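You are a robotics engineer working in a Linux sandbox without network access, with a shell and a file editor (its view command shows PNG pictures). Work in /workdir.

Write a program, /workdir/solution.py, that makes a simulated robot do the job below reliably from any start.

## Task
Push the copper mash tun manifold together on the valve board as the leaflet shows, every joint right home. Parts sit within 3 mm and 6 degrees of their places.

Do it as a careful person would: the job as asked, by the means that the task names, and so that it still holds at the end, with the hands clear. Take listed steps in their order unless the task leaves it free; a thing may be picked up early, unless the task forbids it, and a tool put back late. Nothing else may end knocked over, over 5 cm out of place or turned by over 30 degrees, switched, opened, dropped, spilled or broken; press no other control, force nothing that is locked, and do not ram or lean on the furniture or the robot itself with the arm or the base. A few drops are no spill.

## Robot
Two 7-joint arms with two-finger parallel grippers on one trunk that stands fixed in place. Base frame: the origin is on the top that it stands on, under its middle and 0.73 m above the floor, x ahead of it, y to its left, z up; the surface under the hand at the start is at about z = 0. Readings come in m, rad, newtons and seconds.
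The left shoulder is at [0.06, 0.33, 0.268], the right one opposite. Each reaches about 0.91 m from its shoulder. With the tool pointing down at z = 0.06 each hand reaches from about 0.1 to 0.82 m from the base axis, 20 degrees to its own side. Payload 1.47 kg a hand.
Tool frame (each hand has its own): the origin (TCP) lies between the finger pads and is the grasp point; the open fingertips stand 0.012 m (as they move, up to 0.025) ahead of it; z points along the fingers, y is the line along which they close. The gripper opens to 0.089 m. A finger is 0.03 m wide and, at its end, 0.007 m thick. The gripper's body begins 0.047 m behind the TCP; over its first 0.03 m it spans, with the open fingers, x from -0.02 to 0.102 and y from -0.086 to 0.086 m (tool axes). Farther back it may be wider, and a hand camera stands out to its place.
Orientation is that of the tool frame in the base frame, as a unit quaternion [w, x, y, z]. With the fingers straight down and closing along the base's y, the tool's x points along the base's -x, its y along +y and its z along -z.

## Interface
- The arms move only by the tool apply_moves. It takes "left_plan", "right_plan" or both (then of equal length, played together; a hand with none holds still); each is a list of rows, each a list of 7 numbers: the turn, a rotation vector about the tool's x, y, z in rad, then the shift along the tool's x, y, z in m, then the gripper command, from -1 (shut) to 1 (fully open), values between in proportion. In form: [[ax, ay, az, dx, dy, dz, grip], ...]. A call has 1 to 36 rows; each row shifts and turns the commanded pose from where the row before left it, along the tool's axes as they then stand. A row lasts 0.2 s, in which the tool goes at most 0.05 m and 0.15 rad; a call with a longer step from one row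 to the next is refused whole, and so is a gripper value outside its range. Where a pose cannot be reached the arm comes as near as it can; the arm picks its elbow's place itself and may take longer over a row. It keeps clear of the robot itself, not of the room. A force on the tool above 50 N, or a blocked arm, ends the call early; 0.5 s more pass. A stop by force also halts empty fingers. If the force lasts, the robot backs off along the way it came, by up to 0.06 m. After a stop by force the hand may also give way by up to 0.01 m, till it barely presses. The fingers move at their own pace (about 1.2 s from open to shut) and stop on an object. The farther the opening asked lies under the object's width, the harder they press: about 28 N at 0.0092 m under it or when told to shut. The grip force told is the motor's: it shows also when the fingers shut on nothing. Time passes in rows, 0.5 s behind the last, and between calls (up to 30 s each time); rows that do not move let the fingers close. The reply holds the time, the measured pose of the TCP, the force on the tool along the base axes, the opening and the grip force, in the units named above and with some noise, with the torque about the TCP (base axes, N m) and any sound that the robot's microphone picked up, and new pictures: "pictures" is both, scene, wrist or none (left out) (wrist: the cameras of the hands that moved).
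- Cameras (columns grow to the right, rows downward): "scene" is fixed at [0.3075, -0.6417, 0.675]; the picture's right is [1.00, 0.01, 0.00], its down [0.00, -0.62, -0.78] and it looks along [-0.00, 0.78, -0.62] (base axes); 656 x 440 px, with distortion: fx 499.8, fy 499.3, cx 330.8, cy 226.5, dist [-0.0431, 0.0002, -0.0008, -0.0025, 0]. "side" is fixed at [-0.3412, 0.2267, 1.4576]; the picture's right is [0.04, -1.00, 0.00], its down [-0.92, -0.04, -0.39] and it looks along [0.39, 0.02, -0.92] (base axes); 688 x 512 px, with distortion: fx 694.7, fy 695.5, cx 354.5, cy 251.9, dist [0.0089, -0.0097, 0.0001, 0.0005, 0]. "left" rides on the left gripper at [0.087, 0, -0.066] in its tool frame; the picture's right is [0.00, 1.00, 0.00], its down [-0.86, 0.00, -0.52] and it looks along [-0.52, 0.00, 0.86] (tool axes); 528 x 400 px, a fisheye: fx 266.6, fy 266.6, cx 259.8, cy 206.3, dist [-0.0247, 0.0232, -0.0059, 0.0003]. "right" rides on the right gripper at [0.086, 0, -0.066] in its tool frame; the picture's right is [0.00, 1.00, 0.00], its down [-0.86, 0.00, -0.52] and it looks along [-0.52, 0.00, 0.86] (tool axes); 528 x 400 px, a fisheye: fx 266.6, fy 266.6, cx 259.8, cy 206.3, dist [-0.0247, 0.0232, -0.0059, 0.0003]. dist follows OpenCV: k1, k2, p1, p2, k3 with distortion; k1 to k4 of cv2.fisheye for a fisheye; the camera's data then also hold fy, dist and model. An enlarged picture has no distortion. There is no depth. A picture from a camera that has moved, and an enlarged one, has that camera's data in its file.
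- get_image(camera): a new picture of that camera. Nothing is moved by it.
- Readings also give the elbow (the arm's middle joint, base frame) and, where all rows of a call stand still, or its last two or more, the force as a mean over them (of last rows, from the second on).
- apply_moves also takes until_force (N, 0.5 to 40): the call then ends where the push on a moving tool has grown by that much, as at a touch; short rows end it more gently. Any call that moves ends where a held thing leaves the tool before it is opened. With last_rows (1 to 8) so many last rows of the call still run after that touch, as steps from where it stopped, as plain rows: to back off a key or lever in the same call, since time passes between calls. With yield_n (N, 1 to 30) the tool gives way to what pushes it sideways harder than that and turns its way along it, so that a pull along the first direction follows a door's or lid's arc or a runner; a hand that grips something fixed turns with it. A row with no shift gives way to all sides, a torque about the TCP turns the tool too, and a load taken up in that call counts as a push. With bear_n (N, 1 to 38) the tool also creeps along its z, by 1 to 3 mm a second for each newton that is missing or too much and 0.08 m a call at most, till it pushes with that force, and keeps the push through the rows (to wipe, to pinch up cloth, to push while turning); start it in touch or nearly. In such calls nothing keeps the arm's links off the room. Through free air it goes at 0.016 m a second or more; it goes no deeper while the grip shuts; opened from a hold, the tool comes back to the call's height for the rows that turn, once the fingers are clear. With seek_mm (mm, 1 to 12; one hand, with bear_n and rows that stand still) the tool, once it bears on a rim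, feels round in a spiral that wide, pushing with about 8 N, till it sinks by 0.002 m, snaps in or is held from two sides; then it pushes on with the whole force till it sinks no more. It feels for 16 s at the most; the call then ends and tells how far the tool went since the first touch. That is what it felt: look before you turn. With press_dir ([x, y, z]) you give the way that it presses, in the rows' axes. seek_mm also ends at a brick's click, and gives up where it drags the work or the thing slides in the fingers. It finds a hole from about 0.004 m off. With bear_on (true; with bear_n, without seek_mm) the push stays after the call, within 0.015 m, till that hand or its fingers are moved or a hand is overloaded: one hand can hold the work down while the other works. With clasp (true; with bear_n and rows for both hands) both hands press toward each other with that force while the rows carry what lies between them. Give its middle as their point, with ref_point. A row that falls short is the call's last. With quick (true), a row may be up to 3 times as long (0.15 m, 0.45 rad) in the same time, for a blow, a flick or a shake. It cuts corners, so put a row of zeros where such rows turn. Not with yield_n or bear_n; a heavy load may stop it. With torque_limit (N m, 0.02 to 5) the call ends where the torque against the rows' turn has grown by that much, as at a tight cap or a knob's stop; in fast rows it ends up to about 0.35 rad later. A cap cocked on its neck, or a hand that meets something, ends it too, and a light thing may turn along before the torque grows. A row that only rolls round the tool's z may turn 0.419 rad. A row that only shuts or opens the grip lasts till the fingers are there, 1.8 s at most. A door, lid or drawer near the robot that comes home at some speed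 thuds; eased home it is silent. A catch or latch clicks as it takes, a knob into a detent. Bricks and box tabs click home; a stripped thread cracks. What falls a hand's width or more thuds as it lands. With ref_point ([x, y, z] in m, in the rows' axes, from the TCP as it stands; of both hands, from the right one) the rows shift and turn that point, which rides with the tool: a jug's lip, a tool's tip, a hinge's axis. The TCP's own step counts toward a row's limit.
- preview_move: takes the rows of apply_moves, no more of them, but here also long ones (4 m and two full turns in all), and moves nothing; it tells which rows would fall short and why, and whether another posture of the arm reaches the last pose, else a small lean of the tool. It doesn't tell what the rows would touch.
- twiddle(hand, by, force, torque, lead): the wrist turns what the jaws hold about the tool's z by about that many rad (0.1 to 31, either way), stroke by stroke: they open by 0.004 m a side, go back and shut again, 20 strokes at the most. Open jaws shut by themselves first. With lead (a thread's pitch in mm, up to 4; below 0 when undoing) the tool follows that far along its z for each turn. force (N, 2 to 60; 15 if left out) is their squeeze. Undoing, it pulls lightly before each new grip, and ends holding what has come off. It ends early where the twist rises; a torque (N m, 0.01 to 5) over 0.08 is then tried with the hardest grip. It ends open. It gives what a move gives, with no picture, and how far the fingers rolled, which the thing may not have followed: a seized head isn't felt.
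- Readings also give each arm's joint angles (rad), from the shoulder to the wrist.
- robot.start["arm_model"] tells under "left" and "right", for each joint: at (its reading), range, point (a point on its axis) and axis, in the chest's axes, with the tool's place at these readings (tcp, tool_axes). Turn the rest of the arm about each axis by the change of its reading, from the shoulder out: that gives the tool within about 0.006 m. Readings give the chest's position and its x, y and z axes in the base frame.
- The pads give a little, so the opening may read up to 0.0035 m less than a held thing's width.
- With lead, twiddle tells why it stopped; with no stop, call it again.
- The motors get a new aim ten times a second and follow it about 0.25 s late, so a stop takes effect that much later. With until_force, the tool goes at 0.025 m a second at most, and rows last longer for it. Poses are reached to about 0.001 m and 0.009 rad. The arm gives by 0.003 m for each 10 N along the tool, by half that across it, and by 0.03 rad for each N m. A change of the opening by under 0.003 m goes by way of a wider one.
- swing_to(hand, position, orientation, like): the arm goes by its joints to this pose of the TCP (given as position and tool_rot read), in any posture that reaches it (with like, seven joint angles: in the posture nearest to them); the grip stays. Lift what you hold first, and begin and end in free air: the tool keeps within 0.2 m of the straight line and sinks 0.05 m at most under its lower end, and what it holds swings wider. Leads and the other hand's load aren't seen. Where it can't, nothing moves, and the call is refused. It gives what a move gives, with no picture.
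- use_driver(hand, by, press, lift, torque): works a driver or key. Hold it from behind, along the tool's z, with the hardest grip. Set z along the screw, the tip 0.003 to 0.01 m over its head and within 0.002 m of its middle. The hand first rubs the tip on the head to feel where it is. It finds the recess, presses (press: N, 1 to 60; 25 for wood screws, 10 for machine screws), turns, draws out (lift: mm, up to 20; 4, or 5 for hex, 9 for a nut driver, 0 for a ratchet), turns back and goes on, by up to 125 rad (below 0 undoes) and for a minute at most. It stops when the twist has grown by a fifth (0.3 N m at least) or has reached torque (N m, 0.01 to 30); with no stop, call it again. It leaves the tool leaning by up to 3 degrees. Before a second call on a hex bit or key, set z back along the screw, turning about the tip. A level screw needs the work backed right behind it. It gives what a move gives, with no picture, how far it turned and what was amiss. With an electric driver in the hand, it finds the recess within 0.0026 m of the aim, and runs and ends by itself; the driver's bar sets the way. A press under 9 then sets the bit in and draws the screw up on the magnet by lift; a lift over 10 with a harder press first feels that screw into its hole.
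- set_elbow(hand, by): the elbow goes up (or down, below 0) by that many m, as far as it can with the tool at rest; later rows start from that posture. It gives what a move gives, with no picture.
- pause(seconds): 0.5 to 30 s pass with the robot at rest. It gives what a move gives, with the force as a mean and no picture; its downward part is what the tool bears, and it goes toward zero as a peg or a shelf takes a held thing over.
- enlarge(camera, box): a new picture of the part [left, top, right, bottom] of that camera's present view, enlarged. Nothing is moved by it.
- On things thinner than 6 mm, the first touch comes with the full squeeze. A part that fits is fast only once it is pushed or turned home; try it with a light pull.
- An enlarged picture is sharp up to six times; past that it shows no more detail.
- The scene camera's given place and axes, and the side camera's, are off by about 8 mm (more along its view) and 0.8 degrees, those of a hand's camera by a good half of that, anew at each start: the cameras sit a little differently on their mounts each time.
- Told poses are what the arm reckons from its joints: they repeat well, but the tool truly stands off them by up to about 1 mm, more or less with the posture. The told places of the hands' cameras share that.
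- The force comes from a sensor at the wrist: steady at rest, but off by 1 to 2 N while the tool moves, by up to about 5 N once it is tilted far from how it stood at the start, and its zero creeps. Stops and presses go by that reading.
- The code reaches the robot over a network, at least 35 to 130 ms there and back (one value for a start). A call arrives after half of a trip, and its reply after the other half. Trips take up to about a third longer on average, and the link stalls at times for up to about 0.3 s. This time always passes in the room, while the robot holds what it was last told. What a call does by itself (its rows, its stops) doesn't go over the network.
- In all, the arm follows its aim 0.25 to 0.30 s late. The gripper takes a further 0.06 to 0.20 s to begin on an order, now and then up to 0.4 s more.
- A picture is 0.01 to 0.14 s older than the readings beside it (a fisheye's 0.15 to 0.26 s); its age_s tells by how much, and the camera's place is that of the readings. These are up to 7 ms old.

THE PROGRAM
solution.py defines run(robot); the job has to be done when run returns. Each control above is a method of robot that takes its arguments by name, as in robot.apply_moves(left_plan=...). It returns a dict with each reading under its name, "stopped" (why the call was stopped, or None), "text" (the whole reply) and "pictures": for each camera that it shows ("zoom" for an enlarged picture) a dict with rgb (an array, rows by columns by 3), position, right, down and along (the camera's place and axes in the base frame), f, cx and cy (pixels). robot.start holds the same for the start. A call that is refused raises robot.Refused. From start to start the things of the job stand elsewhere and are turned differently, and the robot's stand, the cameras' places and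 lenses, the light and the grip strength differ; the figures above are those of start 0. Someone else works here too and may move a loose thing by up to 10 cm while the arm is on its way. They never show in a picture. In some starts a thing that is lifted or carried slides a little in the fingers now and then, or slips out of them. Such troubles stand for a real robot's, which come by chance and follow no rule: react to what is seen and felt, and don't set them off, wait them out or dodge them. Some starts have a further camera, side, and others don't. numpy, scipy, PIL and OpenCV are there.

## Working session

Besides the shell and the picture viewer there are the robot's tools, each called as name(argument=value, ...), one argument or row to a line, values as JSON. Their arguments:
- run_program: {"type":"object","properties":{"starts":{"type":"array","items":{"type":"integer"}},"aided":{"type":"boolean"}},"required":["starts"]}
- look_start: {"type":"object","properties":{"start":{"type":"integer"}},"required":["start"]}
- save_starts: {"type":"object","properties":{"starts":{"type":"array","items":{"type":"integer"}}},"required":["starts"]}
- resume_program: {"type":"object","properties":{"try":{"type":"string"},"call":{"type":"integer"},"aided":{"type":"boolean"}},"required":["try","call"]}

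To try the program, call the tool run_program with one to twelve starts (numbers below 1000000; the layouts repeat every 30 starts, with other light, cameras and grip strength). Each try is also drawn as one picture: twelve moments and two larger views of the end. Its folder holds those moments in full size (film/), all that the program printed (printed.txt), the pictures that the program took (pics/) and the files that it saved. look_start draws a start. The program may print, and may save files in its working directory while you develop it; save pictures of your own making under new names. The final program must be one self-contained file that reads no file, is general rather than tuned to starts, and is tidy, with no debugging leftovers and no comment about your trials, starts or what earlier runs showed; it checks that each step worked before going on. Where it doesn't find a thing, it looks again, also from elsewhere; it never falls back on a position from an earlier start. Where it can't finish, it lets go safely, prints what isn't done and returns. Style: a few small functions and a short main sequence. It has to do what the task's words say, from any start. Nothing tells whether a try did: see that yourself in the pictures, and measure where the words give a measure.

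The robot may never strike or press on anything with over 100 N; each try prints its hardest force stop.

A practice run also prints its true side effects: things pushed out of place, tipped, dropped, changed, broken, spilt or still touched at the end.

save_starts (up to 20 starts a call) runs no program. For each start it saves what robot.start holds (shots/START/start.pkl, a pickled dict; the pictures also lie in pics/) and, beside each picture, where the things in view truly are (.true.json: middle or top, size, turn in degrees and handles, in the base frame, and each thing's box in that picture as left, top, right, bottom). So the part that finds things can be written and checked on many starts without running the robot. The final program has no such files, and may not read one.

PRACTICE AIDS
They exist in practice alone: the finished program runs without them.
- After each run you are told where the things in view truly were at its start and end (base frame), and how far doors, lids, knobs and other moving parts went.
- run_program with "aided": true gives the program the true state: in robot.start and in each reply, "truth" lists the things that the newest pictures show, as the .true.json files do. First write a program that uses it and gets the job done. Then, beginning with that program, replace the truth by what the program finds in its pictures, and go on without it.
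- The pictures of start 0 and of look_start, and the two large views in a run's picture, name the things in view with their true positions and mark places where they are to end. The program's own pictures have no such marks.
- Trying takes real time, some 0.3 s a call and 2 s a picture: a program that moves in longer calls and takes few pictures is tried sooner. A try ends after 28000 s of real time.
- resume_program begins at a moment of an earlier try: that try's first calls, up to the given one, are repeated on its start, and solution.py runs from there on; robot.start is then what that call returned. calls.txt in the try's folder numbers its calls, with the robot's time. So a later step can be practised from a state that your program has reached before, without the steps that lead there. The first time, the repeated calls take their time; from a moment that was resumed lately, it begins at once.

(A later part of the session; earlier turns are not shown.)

View /workdir/runs/024_start6/film.png

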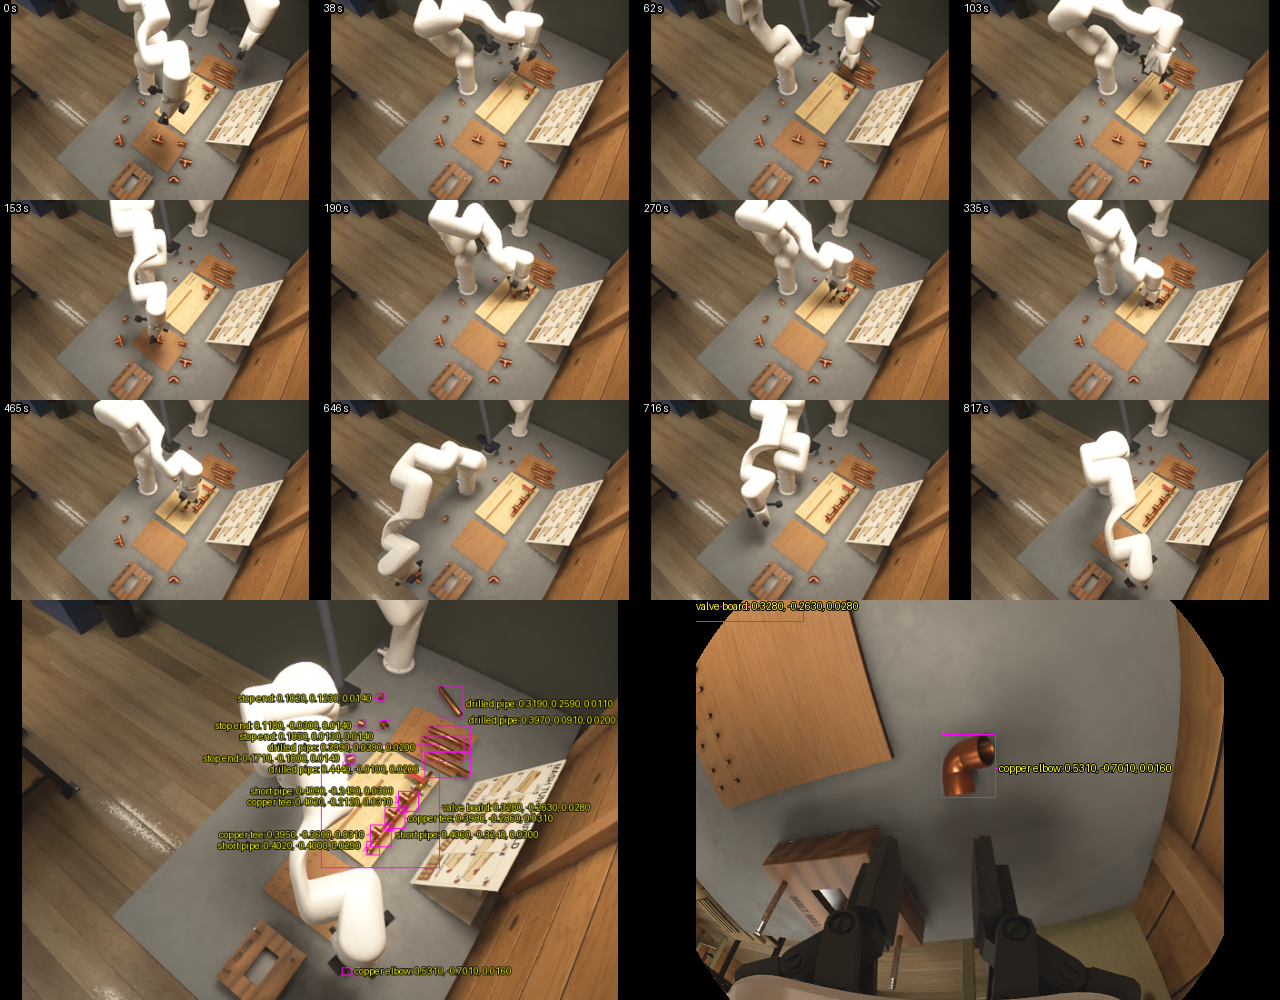

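```bash
cd /workdir && wc -l src/*.py dev/dbg.py && cat src/00_head.py src/10_geometry.py src/15_shapes.py src/20_camera.py
```

```text
   27 src/00_head.py
   78 src/10_geometry.py
  122 src/15_shapes.py
   94 src/20_camera.py
  199 src/30_fit.py
  168 src/40_arm.py
  202 src/50_bench.py
  221 src/60_grip.py
  119 src/70_join.py
   74 src/90_main.py
  110 dev/dbg.py
 1414 total
"""Assemble the copper mash tun manifold on its valve board, in the leaflet's order.

The hand cameras find the board and the parts by fitting their shapes to edges. Each part is first
laid flat on the board, gripped afresh, measured against its joint and pushed home.
"""
from collections import namedtuple
from contextlib import suppress
from functools import cache, cached_property
from itertools import islice, product

import cv2
import numpy as np
from numpy.linalg import inv, norm
from scipy.spatial import ConvexHull
from scipy.spatial.transform import Rotation

PIPE, SOCKET, WAIST = 0.011, 0.0133, 0.0124     # outer radii
SHOULDER, LEG = 0.014, 0.0308                   # from a fitting's middle to its sockets and their mouths
DEPTH = 0.0161                                  # of a joint that is home
AXIS = 0.0135                                   # height of the manifold's axes over the board
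PITCH = 0.075                                   # between two branches
BOARD_TOP = 0.0175
FULL_OPENING = 0.089
HOVER = 0.155                                   # height of the TCP between two places
ELBOW_ROOM = 0.75                               # from the board's middle to the wall on its left
X, Y, UP = np.eye(3)


# ---------------------------------------------------------------- geometry

def turn(vector):
    """Rotation matrix of a rotation vector."""
    return cv2.Rodrigues(np.asarray(vector, float))[0]


def angles(rotation):
    """Rotation vector of a rotation matrix."""
    return Rotation.from_matrix(rotation).as_rotvec()


def pose(place=(0, 0, 0), rotation=np.eye(3)):
    T = np.eye(4)
    T[:3, :3], T[:3, 3] = rotation, place
    return T


def flat(x=0.0, y=0.0, z=0.0, yaw=0.0):
    return pose((x, y, z), turn(yaw * UP))


def hand_pose(place, heading, lean=0.0):
    """Fingers down, closing level, camera toward the heading; a positive lean lifts the camera."""
    return pose(place, turn(heading * UP) @ turn(np.pi * X) @ turn(lean * Y))


def shifted(T, by):
    return pose(T[:3, 3] + by, T[:3, :3])


def at_height(T, z):
    return shifted(T, (z - T[2, 3]) * UP)


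def backed(T, rise):
    """A hand's pose drawn back along its fingers, or more steeply where they lean far, till it is so much higher."""
    aside = T[:2, 2] / T[2, 2]
    return shifted(T, rise * np.r_[aside / max(1, norm(aside) / 0.62), 1])


def over(T):
    return backed(T, HOVER - T[2, 3])


def between(A, B, share):
    twist = angles(B[:3, :3] @ A[:3, :3].T)
    return pose(A[:3, 3] + share * (B[:3, 3] - A[:3, 3]), turn(share * twist) @ A[:3, :3])


def placed(T, points):
    return np.asarray(points, float) @ T[:3, :3].T + T[:3, 3]


def heading_of(T):
    return np.arctan2(T[1, 0], T[0, 0])


def apart(A, B):
    return norm(A[:3, 3] - B[:3, 3])


def angle_between(A, B):
    return norm(angles(A[:3, :3].T @ B[:3, :3]))


def unit(vectors):
    return vectors / (norm(vectors, axis=-1, keepdims=True) + 1e-12)


def grid(*ranges):
    return np.stack(np.meshgrid(*ranges, indexing='ij'), -1).reshape(-1, len(ranges)).astype(float)


def circle(count):
    return np.arange(count) * 2 * np.pi / count


# ---------------------------------------------------------------- shapes
# A shape is a list of convex solids, each given by its corner points. A part's x axis points
# toward the joint that it is pushed onto; the board's points along the main line to the valve.

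def ring(middle, axis, radius):
    side, around = unit(np.cross(axis, UP + 1e-6 * Y)), circle(24)[:, None]
    return middle + radius * (np.cos(around) * side + np.sin(around) * np.cross(side, axis))


def tube(axis, start, end, radius):
    return np.vstack([ring(at * axis, axis, radius) for at in (start, end)])


BEND = np.vstack([ring(SHOULDER * (1 - np.array([np.sin(a), np.cos(a), 1])), np.cos(a) * X - np.sin(a) * Y, WAIST)
                  for a in circle(24)[:7]])
PARTS = {
    'tee': [tube(axis, SHOULDER, LEG, SOCKET) for axis in (X, -X, Y)]
    + [tube(X, -SHOULDER, SHOULDER, WAIST), tube(Y, 0, SHOULDER, WAIST)],
    'elbow': [tube(X, SHOULDER, LEG, SOCKET), tube(Y, SHOULDER, LEG, SOCKET), BEND],
    'short pipe': [tube(X, -0.0228, 0.0228, PIPE)],
    'drilled pipe': [tube(X, -0.0748, 0.0748, PIPE)],
    'stop end': [tube(X, -0.007, 0.0108, SOCKET), tube(X, -0.0108, -0.007, WAIST)],
}
FITTINGS = ('tee', 'elbow')
SHEET_TOP = np.array([0.15, 0, 0.26])
SHAPES = {
    **PARTS,
    'board': [grid((-0.249, 0.1398), (-0.0318, 0.191), (-1e-4, 0))],
    'slab': [grid((-0.249, 0.1398), (-0.0318, 0.191), (-0.1, 0))],
    'strip': [grid((-0.246, 0.021), (0.1017, 0.1138), (-0.01, 0.0025))],
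    'stub': [tube(X, LEG - DEPTH, 0.047, PIPE)],
    'valve': [grid((0.052, 0.137), (-0.025, 0.025), (0, 0.033)), tube(X, 0.043, 0.052, 0.016) + AXIS * UP,
              grid((0.073, 0.094), (-0.013, 0.067), (0.03, 0.04))],
    'leaflet': [np.vstack([grid((0, 0.17), (-0.212, 0.212), (0,)), grid((0, 0.02), (-0.212, 0.212), (0,)) + SHEET_TOP])],
    'arm base': [tube(UP, 0, 0.008, 0.063), tube(UP, 0.19, 0.33, 0.09),
                 np.vstack([tube(UP, 0, 0.2, 0.056) + ahead * X for ahead in (0, 0.017)])],
    'trunk': [tube(UP, 0, 0.09, 0.052), grid((-0.2, 0.01), (-0.04, 0.04), (0, 0.8))],
    'table': [grid((-2, 2), (-2, 2), (-1, 0))],
    'wall': [grid((0, 1), (-2, 2), (0, 2))],
}
FACES = {kind: [np.unique(ConvexHull(solid).equations.round(6), axis=0) for solid in solids]
         for kind, solids in SHAPES.items()}
CORNERS = {kind: np.vstack(solids) for kind, solids in SHAPES.items()}
RADIUS = {kind: CORNERS[kind][:, 2].max() for kind in PARTS}
SPAN = {kind: norm(corners, axis=1).max() for kind, corners in CORNERS.items()}


class Thing:
    def __init__(self, kind, T):
        self.kind, self.T = kind, T

    @property
    def place(self):
        return self.T[:3, 3]

    @property
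    def tilt(self):
        """How far a part is from lying flat."""
        return np.arccos(min(abs(self.T[2, 2]), 1)) if self.kind in FITTINGS else np.arcsin(min(abs(self.T[2, 0]), 1))

    def solids(self):
        return [placed(self.T, solid) for solid in SHAPES[self.kind]]

    def right_side_up(self):
        """Of the poses that a part's symmetry makes alike, take the one whose z points upward."""
        x, y, z = self.T[:3, :3].T
        if self.kind not in FITTINGS:
            y = unit(np.cross(UP + 1e-6 * Y, x))
        elif z[2] < 0:
            x, y = (-x, y) if self.kind == 'tee' else (y, x)
        self.T = pose(self.place, np.column_stack([x, y, np.cross(x, y)]))


def solids_of(things):
    return [solid for thing in things for solid in thing.solids()]


def room(balls, things):
    """The least distance of balls (rows of x, y, z, radius) from the things."""
    least = 0.03
    for thing in things:
        local = (balls[:, :3] - thing.place) @ thing.T[:3, :3]
        near = norm(local, axis=1) - balls[:, 3] < SPAN[thing.kind] + least
        for faces in FACES[thing.kind] if near.any() else ():
            least = min(least, np.min((local[near] @ faces[:, :3].T + faces[:, 3]).max(1) - balls[near, 3]))
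    return least


def fingertip(opening):
    """How far the fingertips stand ahead of the TCP."""
    return 0.025 - 0.013 * (max(opening - 0.018, 0) / 0.071) ** 2


def hand_solids(opening):
    """Fingers, knuckles and body in the tool's frame, as they hide things from the hand's camera."""
    y, z = opening / 2, fingertip(opening)
    finger = np.vstack([grid((-0.015, 0.015), (y, y + 0.007), (z,)),
                        grid((-0.015, 0.015), (y, y + 0.013), (z - 0.015, z - 0.05))])
    knuckle = np.vstack([grid((-0.014, 0.014), (y - 0.004, y + 0.02), (z - 0.045,)),
                         grid((-0.01, 0.01), (0.02, y + 0.042), (-0.055, -0.075)),
                         grid((-0.01, 0.01), (0.02, 0.055), (-0.105,))])
    body = np.vstack([grid((-0.021, 0.021), (-0.05, 0.05), (-0.062,)), grid((-0.036, 0.036), (-0.05, 0.05), (-0.11,))])
    return [finger, finger * (1, -1, 1), knuckle, knuckle * (1, -1, 1), body]


def hand_balls(T, opening):
    """Balls that fill the fingers, the gripper, its camera and the wrist at a pose."""
    y, z, across = opening / 2, fingertip(opening), np.linspace(-0.015, 0.015, 7)
    side = np.vstack([grid(across, (y, y + 0.007), (z, z - 0.005, z - 0.01, z - 0.015), (0,)),
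                      grid(across, (y, y + 0.013), (z - 0.02, z - 0.03, z - 0.04), (0,)),
                      (0, y + 0.008, z - 0.055, 0.016), (0, y + 0.026, -0.065, 0.017), (0, 0.03, -0.095, 0.028)])
    balls = np.vstack([side, side * (1, -1, 1, 1), (0.087, 0, -0.066, 0.02), (0.06, 0, -0.09, 0.018),
                       (-0.03, 0, -0.105, 0.027), grid((0,), (0,), (-0.11, -0.15, -0.2, -0.25), (0.046,))])
    return np.column_stack([placed(T, balls[:, :3]), balls[:, 3]])


def part_balls(kind, T):
    corners = np.vstack([CORNERS[kind][::3], [solid.mean(0) for solid in SHAPES[kind]]])
    points = placed(T, np.vstack([corners * (share, 1, 1) for share in (1, 0.75, 0.5, 0.25, 0)]))
    return np.column_stack([points, np.zeros(len(points))])

# ---------------------------------------------------------------- pictures

class View:
    """One picture with its camera's geometry, corrected by how the camera truly sits on its mount."""

    def __init__(self, picture, mount, hand=()):
        axes = np.column_stack([picture['right'], picture['down'], picture['along']])
        self.told = pose(picture['position'], Rotation.from_matrix(axes).as_matrix())
        self.rgb, self.focal, self.hand = picture['rgb'], picture['f'], list(hand)
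        self.middle = np.array([picture['cx'], picture['cy']])
        self.bend = np.r_[picture['dist'][::-1], 1] if picture.get('model') == 'fisheye' else None
        self.correct(mount)

    def correct(self, mount):
        T = self.told @ pose(mount[:3], turn(mount[3:]))
        self.eye, self.axes = T[:3, 3], T[:3, :3]

    def pixels(self, points):
        seen = (points - self.eye) @ self.axes
        if self.bend is None:
            return self.middle + self.focal * seen[..., :2] / np.maximum(seen[..., 2:], 1e-3)
        angle = np.arctan2(norm(seen[..., :2], axis=-1, keepdims=True), seen[..., 2:])
        return self.middle + self.focal * unit(seen[..., :2]) * angle * np.polyval(self.bend, angle ** 2)

    def sample(self, image, points, outside=0):
        """The image's values at a 2-D array of points in space."""
        return cv2.remap(image, self.pixels(points).astype(np.float32), None, cv2.INTER_LINEAR,
                         borderValue=(outside,) * 4)

    @cached_property
    def logs(self):
        return np.log(np.maximum(cv2.GaussianBlur(self.rgb.astype(np.float32), (0, 0), 0.9) - 10, 4))

    @cached_property
    def redness(self):
        """log(red / green): highest on copper, middling on wood, lowest on the table; blind to shadows."""
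        return self.logs[..., 0] - self.logs[..., 1]

    @cached_property
    def brightness(self):
        return cv2.GaussianBlur(self.rgb.astype(np.float32) @ np.float32([0.3, 0.59, 0.11]), (0, 0), 0.6)

    @cached_property
    def blind(self):
        """Mask of the pixels that tell nothing: the hand's own fingers and the picture's rim."""
        dark = cv2.dilate((self.rgb.max(2) < 4).astype(np.uint8), np.ones((15, 15), np.uint8))
        fingers = cv2.dilate(self.cover(self.hand), np.ones((7, 7), np.uint8))
        return np.pad((fingers | dark * (self.bend is not None))[4:-4, 4:-4], 4, constant_values=1)

    def cover(self, solids):
        """Mask of the pixels that the solids cover."""
        mask = np.zeros(self.rgb.shape[:2], np.uint8)
        for solid in solids:
            hull = cv2.convexHull(np.clip(16 * self.pixels(solid), -1e5, 1e5).astype(np.int32))
            cv2.fillConvexPoly(mask, hull, 1, shift=4)
        return mask

    def outline(self, solids, others, spacing):
        """Points on the silhouette of the solids that no solid hides, with their outward image normals."""
        points, normals = [], []
        for solid in solids:
            corners = solid[cv2.convexHull(self.pixels(solid).astype(np.float32), returnPoints=False).ravel()]
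            sides = np.roll(corners, -1, 0) - corners
            ends = np.cumsum(norm(sides, axis=1))
            along = np.arange(spacing / 2, ends[-1], spacing)
            side = np.searchsorted(ends, along)
            points.append(corners[side] + sides[side] + unit(sides[side]) * (along - ends[side])[:, None])
            tangent = self.pixels(points[-1] + 1e-4 * unit(sides[side])) - self.pixels(points[-1])
            normals.append(unit(tangent)[:, ::-1] * (1, -1))
        points, normals = np.vstack(points), np.vstack(normals)
        x, y = np.round(self.pixels(points) + 2.5 * normals).astype(int).T
        hidden = self.cover(solids + others) | self.blind
        free = hidden[np.clip(y, 0, len(hidden) - 1), np.clip(x, 0, hidden.shape[1] - 1)] == 0
        return points[free], normals[free]

    def edges(self, points, normals, reach, copper):
        """Across each outline point the likeliest edge: its pixel and how clear it is, from 0 to 1.

        Colour tells the edge of copper from that of a shadow, but only brightness is sharp.
        """
        count = int(max(2, reach * self.focal / norm(points.mean(0) - self.eye))) + 4
        offsets = np.arange(-count, count + 1.0)
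        spots = (self.pixels(points)[:, None] + normals[:, None] * offsets[:, None]).astype(np.float32)
        light, red = (cv2.remap(image, spots, None, cv2.INTER_LINEAR, borderMode=cv2.BORDER_REPLICATE)
                      for image in (self.brightness, self.redness))
        dimming = (light[:, 2:-4] - light[:, 4:-2]) / (light[:, :-6] + light[:, 6:] + 20)
        paling = np.clip((red[:, :-6] - red[:, 6:] - 0.03) / 0.1, 0, None)
        score = np.tanh(0.6 * paling) * (abs(dimming) + 0.012) if copper else dimming
        near = 1 - 0.5 * (offsets[4:-4] / offsets[-4]) ** 2
        rows, best = np.arange(len(score)), np.argmax(np.cbrt(score[:, 1:-1]) * near, 1) + 1
        before, top, after = (score[rows, best + i] for i in (-1, 0, 1))
        fine = np.clip(0.5 * (after - before) / np.maximum(2 * top - before - after, 1e-6), -1, 1)
        return spots[rows, best + 3] + normals * fine[:, None], np.clip(paling[rows, best] if copper else top / 0.06, 0, 1)
```

```bash
cd /workdir && cat src/30_fit.py
```

```text
# ---------------------------------------------------------------- fitting shapes to pictures

# How freely a fit may shift and turn a thing, along and about the base's axes.
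SLIDING = (1e-2, 1e-2, 1e-6, 1e-6, 1e-6, 1e-6)
PLANAR = (1e-2, 1e-2, 1e-6, 1e-6, 1e-6, 1e-1)
SPATIAL = (1e-2, 1e-2, 3e-3, 3e-2, 3e-2, 1e-1)


def nudged(T, change):
    return pose(T[:3, 3] + change[:3], turn(change[3:6]) @ T[:3, :3])


def refine(thing, views, freedom, others=(), reaches=(4, 3, 2, 1.2, 0.8), mount=None):
    """Slide a thing onto the edges in the views, and the camera's mount too where one is given.

    Tells for each view how many metres of the outline lie on an edge, and how many are in sight.
    """
    board = thing.kind == 'board'
    spacing = 0.005 if board else 0.0012
    others = solids_of(other for other in others if apart(other.T, thing.T) < SPAN[other.kind] + SPAN[thing.kind] + 0.02)
    slack = np.r_[freedom, () if mount is None else (1e-2,) * 3 + (2e-2,) * 3]
    for reach in np.array(reaches) / 1000:
        slopes, misses, heights, owner = [np.zeros((0, len(slack)))], [()], [()], [()]
        for number, view in enumerate(views):
            points, normals = view.outline(thing.solids(), others, spacing)
            if board:
                facing = np.sum((view.pixels(points - (0, 0, 0.005)) - view.pixels(points)) * normals, 1) < 0
                clear = facing & (unit(view.eye - points)[:, 2] > 0.45)
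                points, normals = points[clear], normals[clear]
            if len(points) < 5:
                continue
            found, height = view.edges(points, normals, reach, copper=not board)
            metric = normals * norm(points - view.eye, axis=1, keepdims=True) / view.focal
            motions = [np.broadcast_to(axis, points.shape) for axis in np.eye(3)]
            motions += [np.cross(axis, points - thing.T[:3, 3]) for axis in np.eye(3)]
            motions += [-axis for axis in view.axes.T] + [np.cross(points - view.eye, axis) for axis in view.axes.T]
            here = view.pixels(points)
            slopes.append(np.column_stack([np.sum((view.pixels(points + 1e-5 * motion) - here) * metric, 1) / 1e-5
                                           for motion in motions[:len(slack)]]))
            misses.append(np.sum((found - here) * metric, 1))
            heights.append(height)
            owner.append([number] * len(points))
        J, miss, height, owner = (np.concatenate(each) for each in (slopes, misses, heights, owner))
        change = np.zeros(len(slack))
        for width in (1, 0.5, 0.25):
            weight = height / (1 + ((miss - J @ change) / (width * reach)) ** 2) ** 2 / 1e-6
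            change = np.linalg.solve(J.T * weight @ J + np.diag(slack ** -2), J.T * weight @ miss)
        thing.T = nudged(thing.T, change)
        if mount is not None:
            mount += change[6:]
            for view in views:
                view.correct(mount)
    good = height * np.exp(-((miss - J @ change) / 0.0007) ** 2)
    return spacing * np.array([[good[owner == i].sum(), np.sum(owner == i)] for i in range(len(views))])


def confirmed(thing, view, others, freedom=PLANAR, reaches=(4, 3, 2, 1.2, 0.8)):
    """Move a thing onto its outline in a view, unless the view does not bear it out."""
    trial = Thing(thing.kind, thing.T)
    good, seen = refine(trial, [view], freedom, [other for other in others if other is not thing], reaches)[0]
    if good > max(0.55 * seen, 0.025):
        thing.T = trial.T
    return thing.T is trial.T


def plane(middle, half_x, half_y, cell):
    """A level sheet of points round a middle; rows run along x."""
    xs, ys = (np.arange(-round(half / cell), round(half / cell) + 1) * cell for half in (half_x, half_y))
    return (grid(xs, ys, [0]) + middle).reshape(len(xs), len(ys), 3)


def disc(width):
    return cv2.getStructuringElement(cv2.MORPH_ELLIPSE, (int(width) // 2 * 2 + 1,) * 2)


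def colours(view, sheet):
    """Redness and yellowness on a sheet of points, both counted from the table's grey, and where they are known."""
    logs, known = view.sample(view.logs, sheet), view.sample(view.blind, sheet, 1) == 0
    red, yellow = logs[..., 0] - logs[..., 1], logs[..., 1] - logs[..., 2]
    grey = known & (yellow <= np.percentile(yellow[known], 35)) if known.any() else ~known
    return red - np.median(red[grey]), yellow - np.median(yellow[grey]), known


def copper(view, sheet, others):
    """From 1 where a small red thing stands out from its ground to -1 where none does; 0 where hidden."""
    cell = sheet[1, 0, 0] - sheet[0, 0, 0]
    red, known = view.sample(view.redness, sheet), view.sample(view.blind, sheet, 1) == 0
    taken = cv2.dilate(view.sample(view.cover(solids_of(others)), sheet), disc(0.006 / cell)) > 0
    red = cv2.morphologyEx(np.where(known & ~taken, red, -1).astype(np.float32), cv2.MORPH_CLOSE, disc(0.008 / cell))
    ground = cv2.morphologyEx(np.where(known & ~taken, red, 2).astype(np.float32), cv2.MORPH_ERODE, disc(0.05 / cell))
    ground = cv2.dilate(np.where(ground < 2, ground, -1), disc(0.05 / cell))
    return np.clip((red - ground - 0.16) / 0.05, -1, 1) * (known & ~taken)


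def search(kind, rotations, views, maps, sheet, allowed=True):
    """For each rotation the shape at its best place on the maps and the share of it that matches; best first."""
    middle, cell = sheet.mean((0, 1)), sheet[1, 0, 0] - sheet[0, 0, 0]
    half, results = int(1.2 * SPAN[kind] / cell) + 3, []
    for R in rotations:
        solids, match, area = [solid @ R.T for solid in SHAPES[kind]], 0, 0
        for view, evidence in zip(views, maps):
            ray, stencil = middle - view.eye, np.zeros((2 * half + 1,) * 2, np.float32)
            for solid in solids:
                corners = (solid[:, :2] - np.outer(solid[:, 2], ray[:2] / ray[2])) / cell + half
                cv2.fillConvexPoly(stencil, cv2.convexHull((16 * corners[:, ::-1]).astype(np.int32)), 1, shift=4)
            match += cv2.filter2D(evidence, -1, 2 * stencil - cv2.dilate(stencil, disc(5)), borderType=cv2.BORDER_CONSTANT)
            area += stencil.sum()
        best = np.unravel_index((match * allowed).argmax(), match.shape)
        results.append((match[best], match[best] / area, Thing(kind, pose(sheet[best], R))))
    return [result[1:] for result in sorted(results, key=lambda result: -result[0])]


def rests(kind, odd):
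    """Rotations in which a part may be met: lying flat or, if odd, leaning and standing."""
    if kind == 'drilled pipe':
        return [] if odd else [turn(yaw * UP) for yaw in circle(90)[:45]]
    hinges = [turn(a * UP) @ X for a in circle(8)] if kind in FITTINGS else [Y, -Y]
    tips = [turn(angle * hinge) for hinge in hinges for angle in circle(12)[1:4]] if odd else [np.eye(3)]
    return [turn(yaw * UP) @ tip for tip in tips for yaw in circle(18 if odd else 24)]


def recognise(views, point, reach, others):
    """The part near a point whose outline the pictures bear out best, or None."""
    sheet = plane(point, reach + 0.09, reach + 0.09, 0.002)
    maps, allowed = [copper(view, sheet, others) for view in views], norm(sheet - point, axis=2) < reach
    if np.sum(allowed & (sum(maps) > 0)) < 10:
        return None
    best, merit, share = None, 0.01, 0
    for odd, kind in product((False, True), PARTS):
        if odd and share > 0.8:
            break
        for match, part in search(kind, rests(kind, odd), views, maps, sheet, allowed)[:6]:
            good, seen = refine(part, views, SPATIAL, others).sum(0) if match > 0.45 else (0, 0)
            balls = part_balls(kind, part.T)
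            if 2.3 * good - 1.3 * seen > merit and -0.012 < balls[:, 2].min() < 0.04 and room(balls, others) > -0.006:
                best, merit, share = part, 2.3 * good - 1.3 * seen, good / seen
    if best:
        best.right_side_up()
        best.quality = share
    return best


def copper_spots(view, others):
    """Middles and lengths of the copper-coloured patches under the camera that nothing known explains."""
    sheet = plane((0.33, view.eye[1], 0.017), 0.39, 0.33, 0.002)
    red = colours(view, sheet)[0]
    mask = cv2.morphologyEx((copper(view, sheet, others) > 0).astype(np.uint8), cv2.MORPH_OPEN, disc(5))
    count, labels = cv2.connectedComponents(mask)
    spots = []
    for patch in (labels == i for i in range(1, count)):
        low, high = sheet[patch].min(0), sheet[patch].max(0)
        if patch.sum() > 60 and np.percentile(red[patch], 80) > 0.45 and abs((low + high)[1] / 2 - view.eye[1]) < 0.23:
            spots.append(((low + high) / 2, norm(high - low)))
    return sorted(spots, key=lambda spot: -spot[1])


def vanished(part, view):
    """Whether the camera has a clear sight of a part's place and there is no copper in it."""
    mask = view.cover(part.solids()) > 0
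    if abs(part.place[1] - view.eye[1]) > 0.17 or not mask.any() or view.blind[mask].any():
        return False
    return np.percentile(view.redness[mask], 70) - np.percentile(view.redness[view.blind == 0], 15) < 0.45


def find_board(views):
    """The pale yellow board; its red valve handle tells which way round it lies."""
    sheet = plane((0.33, 0, BOARD_TOP), 0.33, 0.75, 0.005)
    seen = [colours(view, sheet) for view in views]
    wood = sum(np.where((yellow > 0.15) & (red < 0.24), 1, -1) * known for red, yellow, known in seen)
    spins = [turn(yaw * UP) for yaw in circle(120)[:60]]
    match, board = search('board', spins, views[:1], [np.clip(wood, -1, 1).astype(np.float32)], sheet)[0]
    if match < 0.45:
        return None
    handle = plane((0.084, 0.03, 0.04), 0.02, 0.03, 0.004)
    ways = [board.T, board.T @ flat(*2 * CORNERS['board'].mean(0)[:2], 0, np.pi)]
    board.T = max(ways, key=lambda T: max(np.percentile(view.sample(view.redness, placed(T, handle)), 90) for view in views))
    return board


def find_leaflet(views, near):
    """The white sheet that leans on its stand behind a point, by the fall of light across its border."""
    def border(margin):
        foot = grid((-margin / 0.3,), np.linspace(-0.2, 0.2, 12))
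        sides = grid(np.linspace(0.05, 0.9, 10), (-0.211 - margin, 0.211 + margin))
        return np.vstack([foot, sides]) @ [SHEET_TOP, Y]

    best = np.array([near[0] + 0.2, near[1], 0])
    for step, count in ((0.016, 8), (0.005, 3)):
        steps = np.arange(-count, count + 1) * step
        trials = [flat(x, y, 0, yaw) for x, y, yaw in best + grid(steps, steps, 4 * steps[abs(steps) < 0.06])]
        inner, outer = (np.array([placed(T, border(margin)) for T in trials]) for margin in (-0.7 * step, 0.7 * step))
        score = 0
        for view in views:
            known = (view.sample(view.blind, inner, 1) | view.sample(view.blind, outer, 1)) == 0
            score += np.sum(known * np.clip((view.sample(view.logs, inner) - view.sample(view.logs, outer))[..., 2], -0.2, 0.4), 1)
        T = trials[np.argmax(score)]
        best = np.array([*T[:2, 3], heading_of(T)])
    return Thing('leaflet', T)
```

```bash
cd /workdir && cat src/40_arm.py src/50_bench.py
```

```text
# ---------------------------------------------------------------- arms

class Trouble(Exception):
    """A step did not work; the caller looks again and tries another way."""


class Arm:
    """One arm: its kinematics, its last readings, its motions and its hand camera."""

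    def __init__(self, robot, name):
        model, chest = robot.start['arm_model'][name], np.array(robot.start['chest position'])
        self.robot, self.name, self.mount, self.grip = robot, name, np.zeros(6), 1.0
        self.rest, self.limits = np.array(model['at']), np.array(model['range'])
        self.pivots, self.spindles = np.array(model['point']) + chest, np.array(model['axis'])
        self.tool = pose(np.array(model['tcp']) + chest, np.array(model['tool_axes']).T)
        self.base, self.side = self.pivots[0] * (1, 1, 0), np.sign(self.pivots[0, 1])
        self.still, self.wall, self.cargo, self.width, self.origin = True, 0.0, None, 0.0, None
        self.read(robot.start)
        self.aim = self.now
        self.fisheye = View(robot.start['pictures'][name], self.mount)
        self.lens = inv(self.now) @ self.fisheye.told

    def read(self, reply):
        w, x, y, z = reply[self.name + '_tool_rot']
        self.now = pose(reply[self.name + '_position'], Rotation.from_quat([x, y, z, w]).as_matrix())
        self.joints = np.array(reply[self.name + '_joint angles'])
        self.force, self.gap = np.array(reply[self.name + '_ft_force']), reply[self.name + '_finger_gap']
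        stopped = reply.get('stopped') or ''
        if stopped:
            self.aim = self.now
        if self.cargo and 'left the tool' in stopped:
            raise Trouble(f'the {self.cargo.kind} has slipped')
        return bool(stopped)

    def distance(self, point):
        return norm((point - self.base)[:2])

    def forward(self, joints):
        R, t = np.eye(3), np.zeros(3)
        pivots, spindles = np.empty((7, 3)), np.empty((7, 3))
        for i in range(7):
            pivots[i], spindles[i] = R @ self.pivots[i] + t, R @ self.spindles[i]
            R = R @ turn(self.spindles[i] * (joints[i] - self.rest[i]))
            t = pivots[i] - R @ self.pivots[i]
        return pose(t, R) @ self.tool, pivots, spindles

    def solve(self, T, joints):
        """Joint angles for a pose, near the given ones and with the same swivel; None if out of reach."""
        joints = np.array(joints, float)
        for _ in range(20):
            now, pivots, spindles = self.forward(joints)
            miss = np.r_[T[:3, 3] - now[:3, 3], 0.3 * cv2.Rodrigues(T[:3, :3] @ now[:3, :3].T)[0].ravel()]
            if np.abs(miss).max() < 5e-4:
                joints[6] = (joints[6] + np.pi) % (2 * np.pi) - np.pi
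                spare = np.minimum(joints - self.limits[:, 0], self.limits[:, 1] - joints)
                tucked = pivots[3, 1] < max(self.wall - 0.15, self.base[1] + 0.01)
                return joints if spare.min() > 0.09 and spare[6] > 0.2 and joints[3] > 0.75 and tucked else None
            J = np.vstack([np.cross(spindles, now[:3, 3] - pivots).T, 0.3 * spindles.T])
            J[:, 2] = 0
            step = J.T @ np.linalg.solve(J @ J.T + 1e-4 * np.eye(6), miss)
            joints += step / max(1, np.abs(step).max() / 0.5)
        return None

    def posture(self, *poses):
        """An elbow-up posture for the first pose from which the others are reached too, or None."""
        wrist = placed(poses[0], -0.25 * UP) - self.pivots[0]
        crowding = any(self.distance(T[:3, 3] * (1, -1, 1)) < 0.11 for T in poses)      # the other arm's base
        if crowding or not 0.1 < norm(wrist) < 0.8:
            return None
        azimuth, sense = np.arctan2(wrist[1], wrist[0]), np.sign(self.spindles[0, 2])
        roll = (sense * (azimuth - heading_of(poses[0])) + np.pi) % (2 * np.pi) - np.pi
        path = [np.array([sense * azimuth, 0.3, 0, 2.1, 0, 0.7, roll])]
        for T in poses:
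            path.append(self.solve(T, path[-1]))
            if path[-1] is None or (len(path) > 2 and np.abs(path[-1] - path[-2]).max() > 1.2):
                return None
        return path[1]

    def route(self, *poses):
        """Closely spaced poses that swings through the given ones pass, or None."""
        path, joints = [], self.joints
        for T in poses:
            goal = self.posture(T)
            if goal is None:
                return None
            count = int(np.abs(goal - joints).max() / 0.13) + 1
            path += [self.forward(joints + (goal - joints) * (i + 1) / count)[0] for i in range(count)]
            joints = goal
        return path

    def rows(self, poses, step):
        rows, last = [], self.aim
        for T in poses:
            twist, shift = angles(last[:3, :3].T @ T[:3, :3]), last[:3, :3].T @ (T[:3, 3] - last[:3, 3])
            count = int(max(1, np.ceil(norm(shift) / step), np.ceil(norm(twist) / min(0.148, 40 * step))))
            rows += [[*(twist / count), *(turn(twist * i / count).T @ shift / count), self.grip] for i in range(count)]
            last = T
        return np.array(rows).tolist()

    def move(self, *poses, step=0.048, **options):
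        """Straight moves through the poses. Tells whether they were ended early."""
        rows, self.still = self.rows(poses, step), False
        for i in range(0, len(rows), 36):
            if self.read(self.robot.apply_moves(**{self.name + '_plan': rows[i:i + 36]}, **options)):
                return True
        self.aim = between(poses[-1], self.now, 0.3)
        return False

    def creep(self, *poses, step=0.002, **options):
        """A slow move, reckoned from the measured pose so that what the arm lags is made good."""
        self.aim = self.now
        return self.move(*poses, step=step, **options)

    def swing(self, T):
        """Go by the joints; this also clears whatever the commanded pose has run ahead."""
        x, y, z, w = Rotation.from_matrix(T[:3, :3]).as_quat()
        joints, self.still = self.posture(T), False
        try:
            self.read(self.robot.swing_to(hand=self.name, position=T[:3, 3].tolist(), orientation=[w, x, y, z],
                                          like=(self.joints if joints is None else joints).tolist()))
        except self.robot.Refused:
            return False
        self.aim = self.now
        return self.is_at(T)

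    def is_at(self, T):
        return apart(self.now, T) < 0.005 and angle_between(self.now, T) < 0.04

    def jaws(self, width):
        self.grip = float(np.clip(2 * width / FULL_OPENING - 1, -1, 1))
        self.read(self.robot.apply_moves(**{self.name + '_plan': [[0.0] * 6 + [self.grip]]}))

    def holds(self):
        return -0.0045 < self.gap - self.width < 0.003

    def carried(self):
        return [Thing(self.cargo.kind, self.now @ self.cargo.T)] if self.cargo else []

    def let_go(self):
        self.cargo, self.aim = None, self.now
        self.jaws(max(self.gap, self.width) + 0.008)
        self.move(over(self.aim))

    def settle(self):
        """Pictures are older than the readings, so the arm has to have stood still for a moment."""
        if not self.still:
            self.read(self.robot.pause(seconds=0.5))
        self.still = True

    def view(self, picture):
        return View(picture, self.mount, [placed(self.now, solid) for solid in hand_solids(self.gap)])

    def look(self):
        self.settle()
        return self.view(self.robot.get_image(camera=self.name)['pictures'][self.name])

    def zoom(self, point, size):
        """An enlargement of the hand camera's view, about so many metres wide around a point."""
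        self.settle()
        whole = self.fisheye
        whole.told = self.now @ self.lens
        whole.correct(self.mount)
        half = np.clip(0.5 * size * whole.focal / norm(point - whole.eye), 44, 190)
        middle = np.clip(whole.pixels(point), half, np.array(whole.rgb.shape[1::-1]) - half)
        box = np.r_[middle - half, middle + half].astype(int).tolist()
        return self.view(self.robot.enlarge(camera=self.name, box=box)['pictures']['zoom'])


# ---------------------------------------------------------------- the bench

Step = namedtuple('Step', 'kind seat host')
STEPS = [Step(kind, flat(-PITCH * i / 2, 0, AXIS), i - 1) for i, kind in enumerate(['tee', 'short pipe'] * 3 + ['elbow'])]
STEPS += [Step('drilled pipe', flat(-PITCH * i, 0.0895, AXIS, -np.pi / 2), 2 * i) for i in range(4)]
STEPS += [Step('stop end', flat(-PITCH * i, 0.159, AXIS, -np.pi / 2), 7 + i) for i in range(4)]


class Bench:
    """What is known of the room, and the moves through free air that keep clear of it."""

    def __init__(self, robot):
        self.both = self.arms = [Arm(robot, 'left'), Arm(robot, 'right')]
        self.board, self.leaflet, self.loose, self.fitted, self.misses = None, None, [], {}, []

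    def on_board(self, kind, z=0.0):
        return Thing(kind, self.board.T @ flat(z=z))

    def centre(self):
        return placed(self.board.T, CORNERS['board'].mean(0))

    def in_sight(self, *without):
        """The known things that can hide a part or pass for one."""
        things = [self.leaflet, self.on_board('valve'), self.on_board('stub', AXIS), *self.loose, *self.fitted.values()]
        return [thing for thing in things if thing not in without]

    def furniture(self):
        """The tall things. Nothing is known of the room behind the farthest thing that was seen."""
        things = [Thing('trunk', pose()), *(Thing('arm base', pose(arm.base)) for arm in self.both)]
        if self.board:
            back = max([self.leaflet.place[0] + 0.2] + [part.place[0] + 0.09 for part in self.loose])
            things += [self.leaflet, Thing('wall', flat(back)), Thing('wall', flat(0, self.both[0].wall, 0, np.pi / 2))]
        return things

    def obstacles(self, *without):
        return self.furniture() + self.in_sight(self.leaflet, *without) + [self.on_board('slab'), self.on_board('strip')]

    def clearance(self, arm, T, things):
        balls = hand_balls(T, arm.gap)
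        if arm.cargo:
            balls = np.vstack([balls, part_balls(arm.cargo.kind, T @ arm.cargo.T)])
        return room(balls, things)

    def travel(self, arm, goal):
        """Bring a hand to a pose in free air, after the other one has made room."""
        self.park(self.both[arm is self.both[0]])
        self.fly(arm, goal)

    def park(self, arm):
        berth = hand_pose((0.42, arm.base[1], 0.74), 0, 1.3)
        if apart(arm.now, berth) > 0.02:
            self.fly(arm, berth)

    def fly(self, arm, goal):
        if arm.now[2, 3] < min(HOVER, goal[2, 3]) - 0.01:
            arm.move(backed(arm.aim, min(HOVER, goal[2, 3]) - arm.aim[2, 3]))
        if arm.is_at(goal):
            return
        things, ends = self.furniture() + [Thing('table', flat(z=0.09))], [arm.now, goal]
        margin = min(0.02, *(self.clearance(arm, T, things) - 0.004 for T in ends))
        middle = at_height(between(*ends, 0.5), max(arm.now[2, 3], goal[2, 3]) + 0.03)
        gates = [hand_pose((0.33, T[1, 3], z), heading_of(S)) for z, T, S in product((0.2, 0.36), ends, ends)]
        detours = [[], [middle]] + [[gate] for gate in gates] + [[at_height(T, 0.36) for T in ends]]
        clear = (detour for detour in detours
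                 if (path := arm.route(*detour, goal)) and all(self.clearance(arm, T, things) > margin for T in path))
        if not any(all(arm.swing(T) for T in detour + [goal]) for detour in islice(clear, 2)):
            self.misses.append((arm, goal))
            raise Trouble(f'the {arm.name} hand cannot get there')

    def strain(self, arm, T):
        """What it costs to work with this arm there rather than with the nearer one at an easy distance."""
        wrist = arm.distance(placed(T, -0.2 * UP))
        return 0.4 * (arm is not self.arms[0]) + 6 * max(0.25 - wrist, wrist - 0.56, 0)

    def setbacks(self, arm, T):
        """A cost for going again to a hovering pose that has not led anywhere in this step."""
        return sum(0.6 + 0.6 * (arm is other) for other, S in self.misses if apart(T, S) < 0.025 and angle_between(T, S) < 0.4)

    def station(self, eye, heading, arms):
        """Put a hand's camera at a place, looking down. Gives the arm, or None if it cannot be done."""
        for arm, swerve, lean in product(arms, (0, 0.5, -0.5), (0.27, 0.55, 0)):
            T = hand_pose((0, 0, 0), heading(arm) + swerve, lean)
            T = shifted(T, eye - (T @ arm.lens)[:3, 3])
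            if arm.posture(T) is not None and self.clearance(arm, T, self.furniture()) > 0.025:
                with suppress(Trouble):
                    self.travel(arm, T)
                    return arm
        return None

    def find_board(self):
        """Find the board and the leaflet from high up."""
        for x, y in ((0.36, 0.2), (0.3, 0.3), (0.38, 0.1)):
            views = [arm.look() for arm in self.both
                     if self.station((x, arm.side * y, 0.45), lambda arm: -arm.side * np.pi / 2, [arm])]
            board = find_board(views) if views else None
            if board:
                refine(board, views, PLANAR, reaches=(12, 10, 8))
                self.move_board(board)
                self.leaflet = find_leaflet(views, self.centre())
                for arm in self.both:
                    arm.wall = self.centre()[1] + ELBOW_ROOM
                self.arms = sorted(self.arms, key=lambda arm: arm.distance(self.centre()))
                return
        raise Trouble('the valve board is not in sight')

    def move_board(self, board):
        for part in self.fitted.values():
            part.T = board.T @ inv(self.board.T) @ part.T
        self.board = board

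    def track_board(self, arm):
        """The board lies loose, so its place is checked before each use."""
        board, others = Thing('board', self.board.T), self.in_sight() + arm.carried()
        good, seen = refine(board, [arm.look()], PLANAR, others, (6, 4, 3, 2, 1.5, 1.2))[0]
        if good < 0.35 * seen:
            raise Trouble('the board is no longer where it was')
        self.move_board(board)

    def calibrate(self, arm):
        """Learn how a hand's camera sits on its mount, from the board's edges as the hand turns over two places."""
        views, centre, near = [], self.centre(), arm is self.arms[0]
        toward = np.copysign(1, arm.base[1] - centre[1])
        for along, z in ((0.12, 0.14), (-0.1, 0.25)) if near else ((0.19, 0.14), (0.1, 0.25)):
            place = np.array([centre[0] - 0.01, centre[1] + toward * along, z])
            azimuth = np.arctan2(*(place - arm.base)[1::-1])
            for swerve in np.array([-2.35, -0.8, 0.8, 2.35]) * (-1 if views else 1):
                with suppress(Trouble):
                    self.travel(arm, hand_pose(place, azimuth + swerve))
                    views.append(arm.look())
        if len(views) < 4:
            raise Trouble(f'the {arm.name} camera cannot be checked against the board')
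        board, freedom = (self.board, PLANAR) if near else (Thing('board', self.board.T), SLIDING)
        refine(board, views, freedom, self.in_sight(), (12, 10, 8, 6, 4, 3, 2, 2, 1.5, 1.5), arm.mount)

    def scan(self, x, y):
        """Bring the list of loose parts up to date for a band across the table."""
        arms = self.arms if abs(y - self.arms[0].base[1]) < 0.5 else self.arms[::-1]
        arm = self.station(np.array([x, y, 0.4]), lambda arm: np.copysign(np.pi / 2, y - arm.base[1]), arms)
        if not arm:
            return
        view = arm.look()
        self.loose = [part for part in self.loose if not vanished(part, view)]
        for middle, length in copper_spots(view, self.in_sight()):
            close = arm.zoom(middle, length + 0.07)
            while len(self.loose) < 20 and (part := recognise([close], middle, 0.01 + length / 2, self.in_sight())):
                self.loose.append(part)

    def survey(self, x=0.33, shift=0.0):
        for offset in (0.5, 0.3, 0.1, -0.1, -0.3, -0.5):
            self.scan(x, self.centre()[1] + self.arms[0].side * offset + shift)

    def hover_over(self, point):
        """Bring a hand to where its camera has a close look at a point; gives the arm and a second such pose."""
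        options = []
        for arm, heading, lean in product(self.arms, circle(12), (0, 0.3, 0.6, 0.9, -0.3, -0.55)):
            T = hand_pose(point, heading, lean)
            T = T @ flat(z=(HOVER - point[2]) / T[2, 2])
            options.append((max(lean, -2 * lean) + 0.05 * angle_between(arm.now, T) + self.strain(arm, T), arm, T))
        for _, arm, T in sorted(options, key=lambda option: option[0]):
            for second in (T @ flat(y=0.06), T @ flat(y=-0.06)):
                free = min(self.clearance(arm, S, self.furniture()) for S in (T, second))
                if free > 0.015 and arm.posture(T, second) is not None and not self.setbacks(arm, T):
                    with suppress(Trouble):
                        self.travel(arm, T)
                        return arm, second
        raise Trouble('no camera gets near enough')

    def measure(self, part):
        """Find a fitted part's exact place from close above it."""
        arm = self.hover_over(part.place)[0]
        self.track_board(arm)
        if not confirmed(part, arm.zoom(part.place, 2 * SPAN[part.kind] + 0.05), self.in_sight(), reaches=(6, 4, 3, 2, 1.2, 0.8)):
            raise Trouble(f'a fitted {part.kind} is not where it should be')

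    def examine(self, part):
        """Recognise a loose part afresh from two close views; where it has gone, look round for it."""
        arm, second = self.hover_over(part.place)
        size = 2 * SPAN[part.kind] + 0.05
        views = [arm.zoom(part.place, size)]
        arm.move(second)
        views.append(arm.zoom(part.place, size))
        self.loose.remove(part)
        found = recognise(views, at_height(part.T, np.clip(part.place[2], 0.014, 0.04))[:3, 3], 0.035, self.in_sight())
        if found:
            self.loose.append(found)
        if not found or found.kind != part.kind:
            self.scan(0.33, part.place[1])
            raise Trouble(f'the {part.kind} is no longer where it was')
        if self.lies_ready(found):
            found.T = flat(*found.place[:2], BOARD_TOP + RADIUS[found.kind], heading_of(found.T))
            refine(found, views, PLANAR, self.in_sight(found), (1.5, 1, 0.8))
        return found

    def lies_ready(self, part):
        """Whether a part lies flat on the board, off the strip."""
        x, y, z = placed(inv(self.board.T), part.place) - (0, 0, RADIUS[part.kind])
        low, high = CORNERS['board'].min(0), CORNERS['board'].max(0)
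        level = part.tilt < 0.0025 / SPAN[part.kind] + 0.01 and abs(z) < 0.003
        flat_out = flat(*part.place[:2], BOARD_TOP + RADIUS[part.kind], heading_of(part.T))
        clear = room(part_balls(part.kind, flat_out), [self.on_board('strip')]) > 0
        return level and clear and low[0] < x < high[0] and low[1] < y < high[1]
```

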